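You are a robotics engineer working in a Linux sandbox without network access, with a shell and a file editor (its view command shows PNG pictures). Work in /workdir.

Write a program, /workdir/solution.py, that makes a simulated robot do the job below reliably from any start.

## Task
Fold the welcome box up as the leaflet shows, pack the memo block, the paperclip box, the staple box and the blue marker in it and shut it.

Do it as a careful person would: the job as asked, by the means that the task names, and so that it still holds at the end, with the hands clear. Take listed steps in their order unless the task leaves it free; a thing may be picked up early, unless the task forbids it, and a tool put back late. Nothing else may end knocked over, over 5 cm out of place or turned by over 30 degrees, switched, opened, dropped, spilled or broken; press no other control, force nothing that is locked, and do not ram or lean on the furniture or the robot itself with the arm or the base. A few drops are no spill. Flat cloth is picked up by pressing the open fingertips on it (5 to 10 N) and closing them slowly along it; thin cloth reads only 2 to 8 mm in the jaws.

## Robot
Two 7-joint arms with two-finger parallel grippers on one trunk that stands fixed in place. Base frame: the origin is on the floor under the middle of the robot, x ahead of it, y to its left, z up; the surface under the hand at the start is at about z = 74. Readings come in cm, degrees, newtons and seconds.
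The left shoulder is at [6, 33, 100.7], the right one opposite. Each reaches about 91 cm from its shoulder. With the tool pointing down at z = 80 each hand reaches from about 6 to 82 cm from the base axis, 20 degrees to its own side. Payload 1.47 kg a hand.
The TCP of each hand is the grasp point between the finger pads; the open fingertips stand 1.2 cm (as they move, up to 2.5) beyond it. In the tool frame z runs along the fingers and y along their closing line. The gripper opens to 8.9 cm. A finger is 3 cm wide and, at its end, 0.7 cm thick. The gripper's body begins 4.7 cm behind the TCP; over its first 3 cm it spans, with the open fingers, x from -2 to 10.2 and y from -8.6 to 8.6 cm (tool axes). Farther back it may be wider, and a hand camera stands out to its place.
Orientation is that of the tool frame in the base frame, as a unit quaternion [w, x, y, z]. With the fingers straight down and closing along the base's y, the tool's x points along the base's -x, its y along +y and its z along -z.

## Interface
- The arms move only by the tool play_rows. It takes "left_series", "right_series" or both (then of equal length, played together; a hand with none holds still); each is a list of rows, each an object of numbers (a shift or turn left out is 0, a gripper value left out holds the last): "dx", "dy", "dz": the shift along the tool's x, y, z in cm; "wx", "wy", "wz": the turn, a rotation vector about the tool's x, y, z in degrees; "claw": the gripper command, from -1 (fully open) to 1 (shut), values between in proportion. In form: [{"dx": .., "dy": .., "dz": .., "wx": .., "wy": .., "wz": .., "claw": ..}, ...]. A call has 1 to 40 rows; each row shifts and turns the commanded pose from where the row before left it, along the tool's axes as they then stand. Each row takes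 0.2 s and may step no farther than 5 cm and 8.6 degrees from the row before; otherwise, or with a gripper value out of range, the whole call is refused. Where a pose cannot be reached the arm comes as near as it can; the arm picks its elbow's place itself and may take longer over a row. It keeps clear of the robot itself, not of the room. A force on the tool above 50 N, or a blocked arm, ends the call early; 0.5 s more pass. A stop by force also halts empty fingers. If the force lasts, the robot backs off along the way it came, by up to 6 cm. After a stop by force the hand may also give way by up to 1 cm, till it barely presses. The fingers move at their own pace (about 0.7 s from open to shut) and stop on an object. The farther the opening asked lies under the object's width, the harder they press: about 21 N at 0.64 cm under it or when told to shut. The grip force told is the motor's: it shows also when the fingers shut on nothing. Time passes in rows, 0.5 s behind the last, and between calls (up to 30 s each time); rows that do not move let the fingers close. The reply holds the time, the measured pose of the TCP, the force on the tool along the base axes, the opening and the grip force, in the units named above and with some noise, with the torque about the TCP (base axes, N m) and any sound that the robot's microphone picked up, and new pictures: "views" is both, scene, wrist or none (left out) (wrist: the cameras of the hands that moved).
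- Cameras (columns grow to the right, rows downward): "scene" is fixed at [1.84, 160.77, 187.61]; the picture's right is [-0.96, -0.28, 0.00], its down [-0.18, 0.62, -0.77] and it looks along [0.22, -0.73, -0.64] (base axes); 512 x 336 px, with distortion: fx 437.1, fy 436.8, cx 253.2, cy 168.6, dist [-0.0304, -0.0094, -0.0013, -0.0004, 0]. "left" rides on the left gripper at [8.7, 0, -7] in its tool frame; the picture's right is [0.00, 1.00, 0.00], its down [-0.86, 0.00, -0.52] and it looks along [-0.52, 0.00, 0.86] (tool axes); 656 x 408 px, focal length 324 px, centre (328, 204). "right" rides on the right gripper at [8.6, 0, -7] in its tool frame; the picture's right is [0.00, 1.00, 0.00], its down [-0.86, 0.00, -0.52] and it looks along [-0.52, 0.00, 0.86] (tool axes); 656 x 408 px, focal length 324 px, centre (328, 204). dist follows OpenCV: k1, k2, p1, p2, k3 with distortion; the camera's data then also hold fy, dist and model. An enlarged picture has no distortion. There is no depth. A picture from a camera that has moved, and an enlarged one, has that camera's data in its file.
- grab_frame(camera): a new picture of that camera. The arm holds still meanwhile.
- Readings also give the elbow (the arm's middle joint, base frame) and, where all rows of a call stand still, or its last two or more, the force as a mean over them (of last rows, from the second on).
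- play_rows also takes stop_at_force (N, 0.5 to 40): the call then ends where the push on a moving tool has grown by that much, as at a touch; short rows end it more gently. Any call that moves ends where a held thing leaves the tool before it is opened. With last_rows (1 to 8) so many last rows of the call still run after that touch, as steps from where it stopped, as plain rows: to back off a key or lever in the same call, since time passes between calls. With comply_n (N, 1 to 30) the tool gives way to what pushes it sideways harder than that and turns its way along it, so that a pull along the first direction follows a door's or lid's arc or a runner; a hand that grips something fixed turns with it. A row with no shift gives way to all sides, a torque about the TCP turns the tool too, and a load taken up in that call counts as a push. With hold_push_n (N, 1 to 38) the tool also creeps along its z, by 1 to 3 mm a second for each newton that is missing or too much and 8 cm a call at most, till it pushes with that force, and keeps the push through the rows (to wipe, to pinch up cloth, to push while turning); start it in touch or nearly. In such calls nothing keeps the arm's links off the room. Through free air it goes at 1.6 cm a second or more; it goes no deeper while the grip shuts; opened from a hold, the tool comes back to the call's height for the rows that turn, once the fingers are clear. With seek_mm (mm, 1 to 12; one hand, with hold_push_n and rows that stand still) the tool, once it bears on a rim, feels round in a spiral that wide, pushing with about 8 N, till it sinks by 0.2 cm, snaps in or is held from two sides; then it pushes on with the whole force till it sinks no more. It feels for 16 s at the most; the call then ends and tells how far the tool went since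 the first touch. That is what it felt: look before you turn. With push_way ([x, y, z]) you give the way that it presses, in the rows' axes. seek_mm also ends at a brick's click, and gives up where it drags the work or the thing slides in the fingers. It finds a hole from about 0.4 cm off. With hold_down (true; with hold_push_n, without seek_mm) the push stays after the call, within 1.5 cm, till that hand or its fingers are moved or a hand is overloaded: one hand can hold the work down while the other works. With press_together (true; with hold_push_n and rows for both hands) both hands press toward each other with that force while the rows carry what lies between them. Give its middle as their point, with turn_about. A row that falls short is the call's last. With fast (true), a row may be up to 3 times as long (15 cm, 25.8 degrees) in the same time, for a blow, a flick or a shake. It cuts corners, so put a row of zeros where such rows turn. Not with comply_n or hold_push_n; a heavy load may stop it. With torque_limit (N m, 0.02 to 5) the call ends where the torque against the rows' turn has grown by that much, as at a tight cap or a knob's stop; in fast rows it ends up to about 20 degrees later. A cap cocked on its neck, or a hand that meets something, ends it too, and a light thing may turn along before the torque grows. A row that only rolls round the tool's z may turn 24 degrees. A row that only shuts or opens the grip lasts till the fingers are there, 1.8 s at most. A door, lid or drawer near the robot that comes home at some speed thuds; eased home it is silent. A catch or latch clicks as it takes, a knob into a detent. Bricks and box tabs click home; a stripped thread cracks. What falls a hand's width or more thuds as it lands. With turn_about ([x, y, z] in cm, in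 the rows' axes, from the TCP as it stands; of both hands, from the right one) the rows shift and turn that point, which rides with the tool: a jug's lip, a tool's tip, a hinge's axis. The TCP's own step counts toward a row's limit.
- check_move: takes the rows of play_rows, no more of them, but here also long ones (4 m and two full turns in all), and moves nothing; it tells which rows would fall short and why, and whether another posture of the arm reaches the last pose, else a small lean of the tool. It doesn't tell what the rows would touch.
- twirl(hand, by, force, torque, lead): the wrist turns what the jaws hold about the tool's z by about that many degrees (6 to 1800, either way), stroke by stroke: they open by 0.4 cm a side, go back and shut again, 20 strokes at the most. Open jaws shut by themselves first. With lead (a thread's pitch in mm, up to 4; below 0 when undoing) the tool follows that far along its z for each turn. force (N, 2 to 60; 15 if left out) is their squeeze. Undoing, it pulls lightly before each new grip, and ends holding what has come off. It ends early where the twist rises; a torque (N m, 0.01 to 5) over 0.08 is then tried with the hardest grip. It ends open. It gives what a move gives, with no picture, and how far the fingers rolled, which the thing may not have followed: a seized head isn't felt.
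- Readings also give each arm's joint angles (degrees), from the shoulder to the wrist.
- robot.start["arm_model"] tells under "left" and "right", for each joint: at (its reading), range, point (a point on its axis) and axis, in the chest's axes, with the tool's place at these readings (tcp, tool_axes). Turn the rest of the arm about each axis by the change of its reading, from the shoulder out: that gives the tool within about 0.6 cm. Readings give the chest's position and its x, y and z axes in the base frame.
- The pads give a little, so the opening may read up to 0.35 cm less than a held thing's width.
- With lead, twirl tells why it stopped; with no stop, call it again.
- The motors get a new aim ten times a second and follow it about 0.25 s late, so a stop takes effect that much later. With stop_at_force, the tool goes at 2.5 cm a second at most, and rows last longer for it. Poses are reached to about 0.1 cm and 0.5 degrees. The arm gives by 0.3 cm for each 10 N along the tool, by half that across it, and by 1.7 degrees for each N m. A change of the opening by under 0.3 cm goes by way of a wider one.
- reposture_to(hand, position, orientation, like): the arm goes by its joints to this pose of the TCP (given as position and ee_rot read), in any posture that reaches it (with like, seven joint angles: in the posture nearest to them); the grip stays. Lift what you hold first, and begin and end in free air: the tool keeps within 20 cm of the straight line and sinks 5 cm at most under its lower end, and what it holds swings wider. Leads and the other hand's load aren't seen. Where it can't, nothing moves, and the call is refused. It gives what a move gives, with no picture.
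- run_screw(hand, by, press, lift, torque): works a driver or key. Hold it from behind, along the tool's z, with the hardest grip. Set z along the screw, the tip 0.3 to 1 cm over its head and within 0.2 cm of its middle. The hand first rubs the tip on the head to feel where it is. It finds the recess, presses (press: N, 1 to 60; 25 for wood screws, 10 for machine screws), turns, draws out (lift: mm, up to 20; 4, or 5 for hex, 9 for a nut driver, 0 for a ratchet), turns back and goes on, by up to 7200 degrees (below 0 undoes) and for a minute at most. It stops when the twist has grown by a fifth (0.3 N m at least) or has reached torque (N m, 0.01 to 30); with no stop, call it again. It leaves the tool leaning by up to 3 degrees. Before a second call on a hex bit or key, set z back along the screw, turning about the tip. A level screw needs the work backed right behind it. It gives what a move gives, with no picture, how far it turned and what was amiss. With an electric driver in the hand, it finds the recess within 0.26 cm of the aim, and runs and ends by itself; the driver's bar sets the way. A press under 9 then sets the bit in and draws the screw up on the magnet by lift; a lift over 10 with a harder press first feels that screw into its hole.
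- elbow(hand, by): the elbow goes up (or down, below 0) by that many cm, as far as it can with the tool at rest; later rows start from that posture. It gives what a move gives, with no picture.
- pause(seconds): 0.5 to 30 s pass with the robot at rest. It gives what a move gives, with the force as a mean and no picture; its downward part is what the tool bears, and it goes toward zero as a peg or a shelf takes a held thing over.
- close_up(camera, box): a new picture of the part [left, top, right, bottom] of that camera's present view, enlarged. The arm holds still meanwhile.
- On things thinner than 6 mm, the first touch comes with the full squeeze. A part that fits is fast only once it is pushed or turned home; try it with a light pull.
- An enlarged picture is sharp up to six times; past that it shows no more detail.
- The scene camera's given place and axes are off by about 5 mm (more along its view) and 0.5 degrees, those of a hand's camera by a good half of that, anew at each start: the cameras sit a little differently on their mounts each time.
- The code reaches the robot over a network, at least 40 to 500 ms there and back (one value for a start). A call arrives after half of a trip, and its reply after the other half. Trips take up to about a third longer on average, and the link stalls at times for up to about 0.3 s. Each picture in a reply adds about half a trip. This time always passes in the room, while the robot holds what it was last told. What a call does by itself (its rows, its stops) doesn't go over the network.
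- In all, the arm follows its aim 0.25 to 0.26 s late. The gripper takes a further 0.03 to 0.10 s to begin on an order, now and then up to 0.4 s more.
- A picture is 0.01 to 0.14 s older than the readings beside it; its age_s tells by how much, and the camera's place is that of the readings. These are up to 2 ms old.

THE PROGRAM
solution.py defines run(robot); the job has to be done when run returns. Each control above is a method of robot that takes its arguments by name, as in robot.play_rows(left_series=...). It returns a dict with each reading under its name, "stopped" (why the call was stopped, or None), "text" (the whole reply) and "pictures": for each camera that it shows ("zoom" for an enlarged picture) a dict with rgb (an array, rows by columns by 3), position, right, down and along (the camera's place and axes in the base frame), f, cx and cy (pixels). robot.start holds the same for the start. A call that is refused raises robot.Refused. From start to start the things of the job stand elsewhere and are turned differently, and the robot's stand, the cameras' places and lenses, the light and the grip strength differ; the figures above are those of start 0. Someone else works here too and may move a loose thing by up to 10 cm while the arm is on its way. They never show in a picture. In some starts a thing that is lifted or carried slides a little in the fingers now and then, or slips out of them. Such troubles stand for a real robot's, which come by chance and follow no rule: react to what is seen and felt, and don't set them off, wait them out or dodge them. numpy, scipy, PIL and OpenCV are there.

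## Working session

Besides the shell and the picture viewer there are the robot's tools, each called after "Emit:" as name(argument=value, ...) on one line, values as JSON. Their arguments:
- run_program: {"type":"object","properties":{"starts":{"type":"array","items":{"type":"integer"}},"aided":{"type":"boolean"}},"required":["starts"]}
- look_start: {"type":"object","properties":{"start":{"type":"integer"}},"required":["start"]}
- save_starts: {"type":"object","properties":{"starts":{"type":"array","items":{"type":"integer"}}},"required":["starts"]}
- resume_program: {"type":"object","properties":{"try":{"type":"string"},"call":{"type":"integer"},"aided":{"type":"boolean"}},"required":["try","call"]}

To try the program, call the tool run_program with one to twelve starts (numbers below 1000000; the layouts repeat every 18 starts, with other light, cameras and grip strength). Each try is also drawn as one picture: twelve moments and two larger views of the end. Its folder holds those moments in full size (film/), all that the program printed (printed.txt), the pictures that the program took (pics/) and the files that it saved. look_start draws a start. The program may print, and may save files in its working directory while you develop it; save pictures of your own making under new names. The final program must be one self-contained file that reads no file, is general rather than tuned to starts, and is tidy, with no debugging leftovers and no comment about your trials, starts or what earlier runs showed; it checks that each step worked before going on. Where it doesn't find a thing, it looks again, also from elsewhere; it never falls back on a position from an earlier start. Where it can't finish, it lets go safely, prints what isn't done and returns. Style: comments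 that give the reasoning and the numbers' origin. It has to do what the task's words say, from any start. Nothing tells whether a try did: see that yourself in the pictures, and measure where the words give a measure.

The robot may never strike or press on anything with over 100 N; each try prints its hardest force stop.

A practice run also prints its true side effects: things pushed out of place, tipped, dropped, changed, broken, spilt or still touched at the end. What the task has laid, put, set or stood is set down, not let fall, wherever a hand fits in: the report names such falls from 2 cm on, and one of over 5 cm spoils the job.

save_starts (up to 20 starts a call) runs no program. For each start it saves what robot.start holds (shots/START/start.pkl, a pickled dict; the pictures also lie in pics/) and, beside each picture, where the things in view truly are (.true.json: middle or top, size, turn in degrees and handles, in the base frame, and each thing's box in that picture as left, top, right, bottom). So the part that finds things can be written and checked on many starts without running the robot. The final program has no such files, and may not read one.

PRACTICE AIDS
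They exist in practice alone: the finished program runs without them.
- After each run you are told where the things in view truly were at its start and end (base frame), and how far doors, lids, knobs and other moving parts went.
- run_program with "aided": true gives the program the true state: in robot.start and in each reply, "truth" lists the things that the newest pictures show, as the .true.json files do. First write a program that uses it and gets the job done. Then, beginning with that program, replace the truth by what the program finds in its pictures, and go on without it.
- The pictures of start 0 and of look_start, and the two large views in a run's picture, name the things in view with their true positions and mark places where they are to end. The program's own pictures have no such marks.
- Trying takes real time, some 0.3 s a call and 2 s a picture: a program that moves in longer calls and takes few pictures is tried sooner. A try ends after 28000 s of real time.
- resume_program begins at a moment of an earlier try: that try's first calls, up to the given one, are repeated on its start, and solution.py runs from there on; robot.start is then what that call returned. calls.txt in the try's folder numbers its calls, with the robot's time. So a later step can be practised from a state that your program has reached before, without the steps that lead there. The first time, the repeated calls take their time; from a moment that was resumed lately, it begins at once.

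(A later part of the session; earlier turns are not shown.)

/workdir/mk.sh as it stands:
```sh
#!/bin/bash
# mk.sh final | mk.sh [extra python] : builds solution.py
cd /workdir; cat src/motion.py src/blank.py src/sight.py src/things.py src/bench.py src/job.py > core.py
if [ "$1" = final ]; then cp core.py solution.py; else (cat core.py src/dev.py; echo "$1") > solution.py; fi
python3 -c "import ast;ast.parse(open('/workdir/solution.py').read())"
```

```bash
cd /workdir && cat src/motion.py
```

```text
import copy
import re
from contextlib import suppress
from itertools import pairwise, product

import cv2
import numpy as np
from scipy.spatial.transform import Rotation

# ---------------------------------------------------------------- geometry helpers

DOWN = np.diag([-1.0, 1.0, -1.0])   # fingers down, camera on the side of -x
UP = np.array([0.0, 0.0, 1.0])


class Failed(Exception):
    """This go at a step didn't work."""


class OutOfReach(Failed):
    """An arm can't get at its work where the box lies now."""


def require(condition, otherwise):
    if not condition:
        raise Failed(otherwise)


def vec(*a):
    return np.array(a, float)


def unit(a):
    return np.asarray(a, float) / np.linalg.norm(a)


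def rot(axis, degrees):
    return Rotation.from_rotvec(unit(axis) * np.radians(degrees)).as_matrix()


def rot_x(degrees):
    return rot((1, 0, 0), degrees)


def rot_y(degrees):
    return rot((0, 1, 0), degrees)


def rot_z(degrees):
    return rot((0, 0, 1), degrees)


def turn_between(R0, R1):
    """Rotation vector (degrees, in R0's axes) that takes R0 to R1."""
    return np.degrees(Rotation.from_matrix(R0.T @ R1).as_rotvec())


def turned(R, rotvec):
    return R @ Rotation.from_rotvec(np.radians(rotvec)).as_matrix()


def from_quat(q):
    return Rotation.from_quat([q[1], q[2], q[3], q[0]]).as_matrix()


def to_quat(R):
    x, y, z, w = Rotation.from_matrix(R).as_quat()
    return [float(w), float(x), float(y), float(z)]


def heading(R):
    """How far a hand is turned from DOWN about the vertical, once it is set upright the shortest way."""
    return np.degrees(np.arctan2(-R[1, 0] - R[0, 1], R[1, 1] - R[0, 0]))


def sin(degrees):
    return np.sin(np.radians(degrees))


def cos(degrees):
    return np.cos(np.radians(degrees))


def wrap(degrees):
    return (degrees + 180.0) % 360.0 - 180.0


# ---------------------------------------------------------------- the arms

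OPEN = 8.9
WRIST = 24.7    # from the TCP back to the wrist's middle, by the arm model


def tip_reach(width):
    """How far the fingertips stand beyond the TCP at this opening.

    Each finger rides on a 5.5 cm crank; touching the table gives 1.24 cm open and 2.46 cm shut.
    """
    return np.sqrt(5.5 ** 2 - (width / 2 - 0.9) ** 2) - 2.965


def claw_for(width):
    return float(np.clip(1.0 - 2.0 * width / OPEN, -1.0, 1.0))


def pose_for(point, R, opening, x=0.0, finger=0):
    """The pose that brings a fingertip to a point.

    x picks the place across the finger (its corners are at +-1.5), finger the pad (-1 or 1; 0 is
    midway between them).
    """
    return point - R @ vec(x, finger * opening / 2, tip_reach(opening)), R, opening


def backed(pose, distance, opening=None):
    """The pose drawn back along the fingers."""
    p, R, width = pose
    return p - distance * R[:, 2], R, width if opening is None else opening


def raised(pose, height):
    return (pose[0] + height * UP, *pose[1:])


def hull(pose):
    """Outermost points of the hand: fingertips, knuckles, body, camera and wrist."""
    p, R, opening = pose
    tip, half = tip_reach(opening), opening / 2
    points = [(sx * x, sy * y, z) for sx in (-1, 1) for sy in (-1, 1)
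              for x, y, z in ((1.5, half + 0.7, tip), (2.0, half + 4.2, -4.7), (3.7, 4.0, -8.0), (4.0, 4.0, -WRIST))]
    return p + np.array(points + [(10.2, -2.0, -6.0), (10.2, 2.0, -6.0)]) @ R.T


def crowding(arm, points):
    """By how much points come too near an arm's skeleton.

    check_move objects from 12 cm on, and at the thick foot (the first three points) from 15 cm.
    """
    room = np.where(np.arange(arm.shape[1]) < 3, 17.5, 15)
    return np.maximum(0, room - np.linalg.norm(arm[:, :, None] - points[:, None], axis=3).min(2)).max(1)


class Linkage:
    """An arm's joints as the robot describes them, worked out for many postures (rows of q) at once."""

    def __init__(self, model, chest, chest_axes):
        self.zero, self.range = np.array(model["at"]), np.array(model["range"])
        self.points = chest + np.array([*model["point"], model["tcp"]]) @ chest_axes
        self.axes, self.tool = np.array(model["axis"]) @ chest_axes, (model["tool_axes"] @ chest_axes).T

    def forward(self, q):
        """The joints' points with the TCP last, the joints' axes, and the tool's axes."""
        R, points, axes = np.eye(3)[None], [np.tile(self.points[0], (len(q), 1))], []
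        for i, axis in enumerate(self.axes):
            R = R @ Rotation.from_rotvec(np.outer(q[:, i] - self.zero[i], axis), degrees=True).as_matrix()
            points.append(points[-1] + R @ (self.points[i + 1] - self.points[i]))
            axes.append(R @ axis)
        return np.stack(points, 1), np.stack(axes, 1), R @ self.tool

    def follow(self, q, p, R, rounds):
        """Move toward poses with the least joint motion, as the arm does. Gives the postures and the cm that they miss by."""
        for _ in range(rounds + 1):
            points, axes, tool = self.forward(q)
            # A radian of turn counts as 20 cm.
            miss = np.c_[p - points[:, 7], 20 * Rotation.from_matrix(R @ tool.swapaxes(1, 2)).as_rotvec()]
            J = np.concatenate([np.cross(axes, points[:, 7:] - points[:, :7]), 20 * axes], 2)
            step = np.degrees(J @ np.linalg.solve(J.swapaxes(1, 2) @ J + np.eye(6), miss[..., None]))[..., 0]
            q = q + step * 25 / np.maximum(25, abs(step).max(1, keepdims=True))
        return q, np.linalg.norm(miss, axis=1)

    def skeleton(self, q):
        """Points along the middle of the foot and upper arm (5), the forearm (4), and the hand with its camera (5)."""
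        points, axes, tool = self.forward(q)
        shoulder, upper, elbow, wrist, tcp = (points[:, i] for i in (0, 2, 3, 4, 7))
        fore = axes[:, 4] * np.sum((elbow - wrist) * axes[:, 4], 1, keepdims=True)
        hand = [tcp + tool @ vec(*a) for a in ((0, 0, -WRIST), (0, 0, -15), (0, -5, -5), (0, 5, -5), (8.7, 0, -7))]
        return np.stack([shoulder - 22 * UP, shoulder - 11 * UP, shoulder, (shoulder + upper) / 2, upper]
                        + [wrist + s * fore for s in (1, 0.67, 0.33, 0)] + hand, 1)


class Arm:
    """One arm's readings, and the pose that it was last told (rows are relative to that)."""

    def __init__(self, name, start):
        self.name, self.side = name, 1 if name == "left" else -1
        self.linkage = Linkage(start["arm_model"][name], np.array(start["chest position"]), np.array(start["chest axes"]))
        self.shoulder, self.mount = self.linkage.points[0], np.zeros(6)
        self.read(start)
        self.opening = min(self.width, OPEN)

    def read(self, reply):
        n = self.name
        self.pos, self.ori = np.array(reply[n + "_position"]), from_quat(reply[n + "_ee_rot"])
        self.force = np.array(reply.get(n + "_mean force", reply[n + "_force"]))
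        self.torque = np.array(reply[n + "_ft_torque"])
        self.width, self.joints = reply[n + "_width"], reply[n + "_joint angles"]
        # Rows count from the commanded pose, which force control and stops shift unseen. It is
        # the measured pose less the arm's give: 0.03 cm/N along the tool, half of that across it.
        self.p, self.R = self.pos - self.ori @ (vec(0.015, 0.015, 0.03) * (self.ori.T @ self.force)), self.ori

    @property
    def pose(self):
        return self.p, self.R, self.opening

    def bearing(self, point):
        return np.degrees(np.arctan2(*(point - self.shoulder).T[1::-1]))

    def elbow_up(self, bearing, roll):
        """Joint angles with the elbow over the line to the hand; at roll 0 the camera is on the side away from the shoulder."""
        return np.stack(np.broadcast_arrays(-self.side * bearing, 0, 0, 115, 0, 65, self.side * roll), -1)

    def rehearse(self, poses, turns, shifts):
        """Play poses through on the model, turned about the vertical and shifted in many ways at once.

        Gives for each way how strained it is (0 is at ease), and the arm's skeleton at each pose.
        """
        spin = Rotation.from_rotvec(np.outer(turns, UP), degrees=True).as_matrix()
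        first, upright = shifts + spin @ poses[0][0], heading(poses[0][1])
        bearing = self.bearing(first)
        q = self.elbow_up(bearing, wrap(upright + turns + 180 - bearing))
        q = self.linkage.follow(q, first + 10 * UP, spin @ rot_z(upright) @ DOWN, 6)[0]
        strain, skeletons, (low, high) = np.zeros(len(q)), [], self.linkage.range.T
        for i, (p, R, _) in enumerate(poses):
            q, miss = self.linkage.follow(q, shifts + spin @ p, spin @ R, 2 if i else 7)
            skeletons.append(self.linkage.skeleton(q))
            # Near a joint's end the arm swings its elbow out; the elbow itself is straight at 23 degrees.
            at_end, straight = np.maximum(0, 10 - np.minimum(q - low, high - q).min(1)), np.maximum(0, 55 - q[:, 3])
            strain = np.maximum(strain, 3 * np.maximum(0, miss - 0.3) + 0.04 * at_end + 0.15 * straight
                                + crowding(skeletons[-1][:, :5], skeletons[-1][:, 8:]))
        return strain, skeletons

    def handy(self, point, near=40, far=52):
        """The nearest place at this height where the upright hand is neither cramped nor stretched."""
        out = (point - self.shoulder) * vec(1, 1, 0)
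        return point + (np.clip(np.linalg.norm(out), near, far) - np.linalg.norm(out)) * unit(out)

    def upright_at(self, point):
        """The upright pose at a point that leaves the last joint about as it is."""
        return point, rot_z(heading(self.R) + self.bearing(point) - self.bearing(self.p)) @ DOWN, self.opening

    def fingers(self):
        """The corners of the fingers and their knuckles, a little too large, as convex bodies."""
        half, tip = self.width / 2, tip_reach(self.width)
        shapes = [(1.75, [(half - 0.3, tip), (half + 1, tip), (half - 0.3, tip - 4.5), (half + 2, tip - 4.5)]),
                  (2.0, [(half, tip - 4.5), (half + 2.4, tip - 4.5), (0.5, -8), (half / 2 + 5, -7)])]
        return [self.pos + np.array([(sx * x, sy * y, z) for sx in (-1, 1) for y, z in profile]) @ self.ori.T
                for x, profile in shapes for sy in (-1, 1)]

    def limbs(self):
        """The same for the gripper's body, its camera and the forearm."""
        blocks = [((-4, 4), (-4.5, 4.5), (-6, -WRIST - 4)), ((4, 11), (-2.5, 2.5), (-5, -11))]
        forearm = self.linkage.skeleton(np.array([self.joints]))[0, [5, 8], None] + list(product((-4, 4), repeat=3))
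        return [self.pos + np.array(list(product(*block))) @ self.ori.T for block in blocks] + [np.vstack(forearm)]


class Hands:
    """Moves both arms along paths: lists of (TCP, tool axes, opening) in the base frame."""

    def __init__(self, robot):
        self.robot = robot
        self.left, self.right = Arm("left", robot.start), Arm("right", robot.start)
        self.arms, self.heard = (self.left, self.right), ""

    def other(self, arm):
        return self.left if arm is self.right else self.right

    def take(self, reply):
        self.heard += reply["text"]
        self.left.read(reply)
        self.right.read(reply)
        return reply

    @staticmethod
    def steps(start, path, step, turn):
        """Cut a path into poses one row apart."""
        poses, (p0, R0, w0) = [], start
        for p1, R1, w1 in path:
            rotvec = turn_between(R0, R1)
            n = int(max(1, np.ceil(max(np.linalg.norm(p1 - p0) / step, np.linalg.norm(rotvec) / turn) - 1e-6)))
            for s in np.arange(1, n + 1) / n:
                poses.append((p0 + (p1 - p0) * s, turned(R0, rotvec * s), w0 + (w1 - w0) * s))
            p0, R0, w0 = p1, R1, w1
        return poses

    @staticmethod
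    def rows(arm, poses):
        rows, (p0, R0, w0) = [], arm.pose
        for p, R, w in poses:
            shift = np.r_[R0.T @ (p - p0), turn_between(R0, R)]
            rows.append(dict(zip(("dx", "dy", "dz", "wx", "wy", "wz"), map(float, shift))))
            if abs(w - w0) > 1e-6:
                rows[-1]["claw"] = claw_for(w)
            p0, R0, w0 = p, R, w
        return rows

    def move(self, arm, *path, step=4.0, turn=8.0, push=None, carrying=False, **options):
        """Follow a path, pressing with the force vector `push` if given; tells whether it got to the end."""
        poses = self.steps(arm.pose, path, step, turn)
        while poses:
            if push is not None:
                options.update(hold_push_n=float(np.linalg.norm(push)), push_way=[float(a) for a in arm.R.T @ unit(push)])
            reply = self.take(self.robot.play_rows(**{arm.name + "_series": self.rows(arm, poses[:40])}, **options))
            why = reply["stopped"] or ""
            row = re.search(r"row (\d+)", why)
            done = min(int(row.group(1)) if row else 40, len(poses))
            arm.opening = poses[done - 1][2]
            # Card that touches both fingers counts as held, so letting off it ends a call too.
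            if "held thing left" in why and not carrying:
                poses = self.steps(arm.pose, poses[done:] or poses[-1:], step, turn)
            elif why and ("stop_at_force" in options or "held thing left" in why):
                return False
            elif why or push is None and "short by" in reply["text"] and np.linalg.norm(arm.p - poses[done - 1][0]) > 1:
                raise Failed(f"the {arm.name} arm was stopped")
            else:
                poses = poses[done:]
        return True

    def shift(self, arm, by, **options):
        return self.move(arm, (arm.p + by, arm.R, arm.opening), **options)

    def grip(self, arm, opening):
        return self.move(arm, *[(arm.p, arm.R, opening)] * 2)

    def press(self, arm, force, rows, **options):
        self.move(arm, *[arm.pose] * rows, push=force, **options)

    def rest(self, seconds=0.5):
        self.take(self.robot.pause(seconds=seconds))

    def reachable(self, arm, path):
        return "fall short" not in self.robot.check_move(**{arm.name + "_series": self.rows(arm, path)})["text"]

    def travel(self, arm, via, hover, then=()):
        """Go to `hover` by the free point `via`, where the arm takes up a posture that also reaches `then`.

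        The last joint ends with the camera toward the shoulder, so near there both windings are tried.
        """
        work = arm.bearing((then or [hover])[0][0])
        roll = wrap(heading(hover[1]) + 180 - work)
        for winding in [roll] + [roll - 360 * np.sign(roll)] * bool(abs(roll) > 120):
            self.reposture(arm, via, winding + work - arm.bearing(via))
            if self.reachable(arm, [hover, *then]):
                return self.move(arm, hover)
        raise OutOfReach(f"the {arm.name} arm can't reach its work")

    def reposture(self, arm, point, roll):
        """Stand upright at a free point with the elbow up; at roll 0 the camera is on the side away from the shoulder."""
        bearing, roll = arm.bearing(point), np.clip(roll, -160, 160)
        like = arm.elbow_up(bearing, roll)
        try:
            self.take(self.robot.reposture_to(hand=arm.name, position=[float(a) for a in point], like=[float(a) for a in like],
                                              orientation=to_quat(rot_z(bearing + roll + 180) @ DOWN)))
        except self.robot.Refused:
            # Rows get there too, but leave the elbow where it is.
            self.move(arm, arm.upright_at(point))
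```

```bash
cd /workdir && ./mk.sh final && time OMP_NUM_THREADS=1 python3 dry.py 0:18 2>&1 | tail -30
```

```text
0 [38. 30.] 23 t=769  | 
1 [46. 18.] 3 t=782  | 
2 [40. 21.] -7 t=759  | 
3 [40.  9.] 13 t=785  | 
4 [46. 22.] 10 t=779  | 
5 [43. 22.] -8 t=787  | 
6 [46.  6.] 15 t=785  | 
7 [49.  7.] 17 t=773  | 
8 [38. 22.] -20 t=759  | 
9 [39. 11.] 12 t=789  | 
10 [41. 16.] -6 t=773  | 
11 [41. 20.] -17 t=792  | 
12 [49. 20.] -8 t=774  | far side: leaf=1.0l@62
13 [41. -1.] 12 t=787  | 
14 [46. 22.] -11 t=797  | 
15 [57. 22.] 1 t=778  | 
16 [51. 28.] 1 t=776  | 
17 [48. 29.] -7 t=771  | 
real	2m14.303s
user	4m9.298s
sys	0m2.489s
```

```bash
cd /workdir && ./mk.sh "HOOK=inject({})" && cat g.sh && sed -n 1,127p src/dev.py
```

```text
# g.sh RUNGLOB : troubles only
for d in runs/$1*; do echo "== $d"; grep -E 'TROUBLE|REJECTED|GAVE|DONE|   check|short|   !|refused|INJECT|Error' $d/out.txt | sed -E 's/ +/ /g' | sed -E "s/'//g; s/, require\]/]/" | cut -c1-${2:-190} | head -${3:-14}; done


# ---- dev only
import pickle,time,traceback
TN={'left side':'near side','right side':'far side','lid flap':'flap','left lid wing':'near wing','right lid wing':'far wing','left front ear':'near front ear','left back ear':'near back ear','right front ear':'far front ear','right back ear':'far back ear'}
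_out=open('out.txt','w')
def P(*a): print(*a,file=_out,flush=True)
np.set_printoptions(suppress=True,precision=2,linewidth=200)
class Spy:
    def __init__(s,robot):
        s._r=robot; s.start=robot.start; s.Refused=robot.Refused; s.log=[]; s.n=0; s.tag=''; s.truth={}; s.seen={}; s.snaps={}; s.faults=[]
        if 'arm_model' not in s.start: s.start=dict(pickle.load(open('/workdir/shots/0/start.pkl','rb')),**s.start)
    def __getattr__(s,name):
        f=getattr(s._r,name)
        def g(**kw):
            if s.faults and name not in('grab_frame','check_move'):
                st=[f'{x.name}:{x.line}' for x in traceback.extract_stack()]
                for F in list(s.faults):
                    if any(x.startswith(F[0]+':') and F[1] in x for x in st):
                        F[2]-=1
                        if F[2]==0:
                            s.faults.remove(F); P('INJECT',s.n,F[0],F[1],F[3:] and F[3].__name__)
                            if len(F)<4: raise Failed('injected')
                            kw=F[3](s.job,kw) or kw
            s.n+=1
            try: r=f(**kw)
            except s.Refused as e:
                P('   refused',s.n,name,str(e)[:150]); s.log.append(dict(n=s.n,name=name,tag=s.tag,kw=kw,r={'text':str(e)})); raise
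            if r.get('pictures'):
                for t in r.get('truth') or []:
                    n=t['name'].replace('welcome box ',''); n=TN.get(n,n); s.truth[n]=t; s.seen[n]=s.n
            s.log.append(dict(n=s.n,name=name,tag=s.tag,kw=kw,r=r))
            if r.get('stopped') and 'stop_at_force' not in kw and 'held thing' not in r['stopped']: P('   !',s.n,r['stopped'][:150])
            if name=='check_move':
                if 'fall short' in r['text']: P('   check',s.n,r['text'][:170])
            else:
                for w in ("heard","short by"):
                    if w in r['text']: P('   *',s.n,r['text'][max(0,r['text'].index(w)-40*(w!='heard')):][:120].replace('\n',' '))
            return r
        return g
    def save(s): pickle.dump(s.log,open('log.pkl','wb')); pickle.dump(s.snaps,open('snaps.pkl','wb'))
SH=lambda n:n.split()[0][0]+'wing' if 'wing' in n else ''.join(w[0] for w in n.split()).upper() if ' ' in n else n
import sys as _sys
def caller():
    f=_sys._getframe(2); o=[]
    while f and f.f_code.co_name!='attempt':
        if f.f_code.co_name not in('see','adopt'): o.append(f.f_code.co_name)
        f=f.f_back
    return '<'.join(o[:3])
_fit=fit
def fit(views,box,loose=()):
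    global SUP
    r=_fit(views,box,loose); SUP=[support([v],box) for v in views]; return r
_sup=support; LASTSUP=[0]
def support(v,t,*a):
    r=_sup(v,t,*a)
    if isinstance(t,Item): LASTSUP[0]=r[1]
    return r
class DevJob(Job):
    def adopt(s,views,box):
        r=s.robot; r.snaps['fit',r.n]=(box.posed(),list(s.loose),len(views)); ok=super().adopt(views,box); T=r.truth; m=f"{r.n} {caller()} "+'/'.join(f'{a}:{b:.2f}' for a,b in SUP)
        if 'welcome box' in T:
            t=T['welcome box']; tb=Box((*t['centre'][:2],74),t['yaw']); m+=f" err{tb.local(box.centre)[:2]} {box.yaw-t['yaw']:.1f}"+(f" TILT{t['tilt']}" if t['tilt'] else '')
            for n in PANELS:
                if n in T and 'now' in T[n] and r.seen[n]>r.n-12 and (n in s.loose or abs(box.angle[n]-T[n]['now'])>(1.5 if n in('lid','back wall') else 6)): m+=f" {SH(n)}={box.angle[n]:.0f}({T[n]['now']:.0f})"
        else: m+=f" {box.centre[:2]} {box.yaw:.1f}"+''.join(f" {SH(n)}={box.angle[n]:.0f}" for n in s.loose)
        P(m+('' if ok else ' REJECTED')); return ok
    def best_place(s,*a):
        b=super().best_place(*a)
        if b is not s.box: P('  place',s.box.local(b.centre)[:2],round(b.yaw-s.box.yaw),'home',s.home.local(b.centre)[:2],round(b.yaw-s.home.yaw))
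        return b
    def in_place(s,it):
        ok=super().in_place(it); t=s.robot.truth.get(it.name)
        P('  ',s.robot.n,it.name,round(LASTSUP[0],2),s.box.local(it.centre)[:2],round(wrap(2*(it.yaw-s.box.yaw))/2),ok,*(['err',(it.centre-vec(*t['centre']))[:2],'z',t['centre'][2]] if t else [])); return ok
    def let_go(s,t):
        P('TROUBLE',s.robot.n,_sys.exc_info()[1],'|',[f.name for f in traceback.extract_tb(_sys.exc_info()[2])][1:]); super().let_go(t)
    def snap(s,i):
        s.robot.snaps[s.robot.n]=dict(step=i,box=vars(s.box.posed()),home=s.home and vars(s.home),leaflet=s.leaflet and vars(s.leaflet),amid=s.amid,held=s.held and (s.held[0].name,s.held[1]),locked=s.locked,mounts=[a.mount.copy() for a in s.arms],opening=[a.opening for a in s.arms])
def run(robot):
    robot=Spy(robot); job=DevJob(robot); plan=job.plan(); robot.job=job; first=0; t0=time.time()
    if RESUME:
        S=pickle.load(open(f'/workdir/runs/{RESUME[0]}/snaps.pkl','rb'))[RESUME[1]]; first=RESUME[2] if RESUME[2:] else S['step']; mk=lambda d:Box(d['centre'],d['yaw'],d['angle'])
        job.box=mk(S['box']); job.home=mk(S['home']); job.leaflet=Leaflet(job.home); vars(job.leaflet).update(S.get('leaflet',{})); job.amid=S.get('amid'); job.locked=S['locked']; job.held=S['held'] and (getattr(job,S['held'][0]),S['held'][1]); robot.n=RESUME[1]
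        for a,m,o in zip(job.arms,S['mounts'],S['opening']): a.mount[:]=m; a.opening=o
    try:
        if RESUME: HOOK(job)
        for i,(title,*step) in list(enumerate(plan))[first:LAST]:
            job.snap(i); P(f'== {robot.n} {title} [{time.time()-t0:.0f}s]')
            if not job.attempt(*step): print('Not done:',title); P('GAVE UP'); break
            if i==0: HOOK(job); P('  mounts',*[a.mount for a in job.arms],job.box.centre,round(job.box.yaw,1),'leaflet',job.home.local(job.leaflet.centre)[:2],round(job.leaflet.yaw-job.home.yaw))
        else: print('done'); P('DONE',robot.n,round(time.time()-t0))
    except Exception: P(traceback.format_exc()); print('EXC')
    finally:
        for k,v in robot.snaps.items():
            if isinstance(k,tuple): robot.snaps[k]=(vars(v[0]),*v[1:])
        robot.save()
RESUME=None; LAST=99
def HOOK(job): pass

LAY=[(38,30),(46,18),(40,21),(40,9),(46,22),(43,22),(45.5,6),(49,7),(38,21.5),(39,11),(41,16),(41,20),(49,20),(41,-.6),(45.5,22),(57,22),(51,28),(48,29)]
YAW=[23,3,-7,13,10,-8,15,17,-20,12,-6,-17,-8,12,-11,1,1,-7]
def layout(job): return int(np.argmin(np.linalg.norm(np.array(LAY)-job.home.centre[:2],axis=1)+abs(np.array(YAW)-job.home.yaw)/2))
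def drop(job,kw):
    r=kw['right_series']; r[len(r)//3]['claw']=-1
def misplace(job,kw): kw['right_series'][0]['dx']+=1.8
def moved(job,kw): job.box.centre=job.box.centre+vec(-3,5,0); job.box.yaw+=8
def short(job,kw):
    for k in kw:
        if 'series' in k: kw[k]=[{}]
def weak(job,kw):
    for r in kw['left_series']:
        if 'claw' in r: r['claw']=min(r['claw'],claw_for(2.1))
def weakblind(job,kw):
    weak(job,kw); ck=job.check
    def once(arm,name,e,l): job.check=ck; ck(arm,name,e,0); job.box.angle[name]=96; job.locked[name]=96
    job.check=once; pl=job.push_lid
    def pl2(st): job.locked.pop('near wing',0); job.locked.pop('far wing',0); pl(st)
    job.push_lid=pl2
FT=dict(D0=['swing_up','p + ahead',1],D0f=['swing_up','p + ahead',3],D=['fold_side','pose(150',1],E=['fold_side','keep_bent',2],F=['fold_ear','0.15 - tight',2],F2=['fold_ear','0.15 - tight',3],
 G0=['raise_front','keep_bent',1],G1=['roll_front','(105, 120',1],G2=['latch_front','jaws(3.1, 1.2)',1],G3=['latch_front','vec(u, 0, z)',1],
 I0=['take_flap','at_flap(), step=2',1],I1=['raise_back','self.leave(holder)',1],I2=['raise_back','push=-8',3],B=['fold_wing','backed(squeeze(50), 5)',2],J=['fold_flap','rest(8)',1],
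 W=['fold_wing','np.linspace(50, 163',2,weak],A=['fold_wing','np.linspace(50, 163',2,weakblind],T0=['tuck','right, off,',1],T1=['tuck','lid_pose(7.9)',1],
 K=['pack','raised(place, 2.5)',2,misplace],K4=['pack','raised(place, 2.5)',4,misplace],L=['pack','self.swing',3,drop],L4=['pack','self.swing',7,drop],M=['pack','self.swing',3,moved],M0=['fold_ear','self.go(',1,moved])
def inject(table):
    def H(job):
        job.robot.faults=[list(FT[k]) for k in table.get(layout(job),'').split()]; P('layout',layout(job),table.get(layout(job)))
    return H
```

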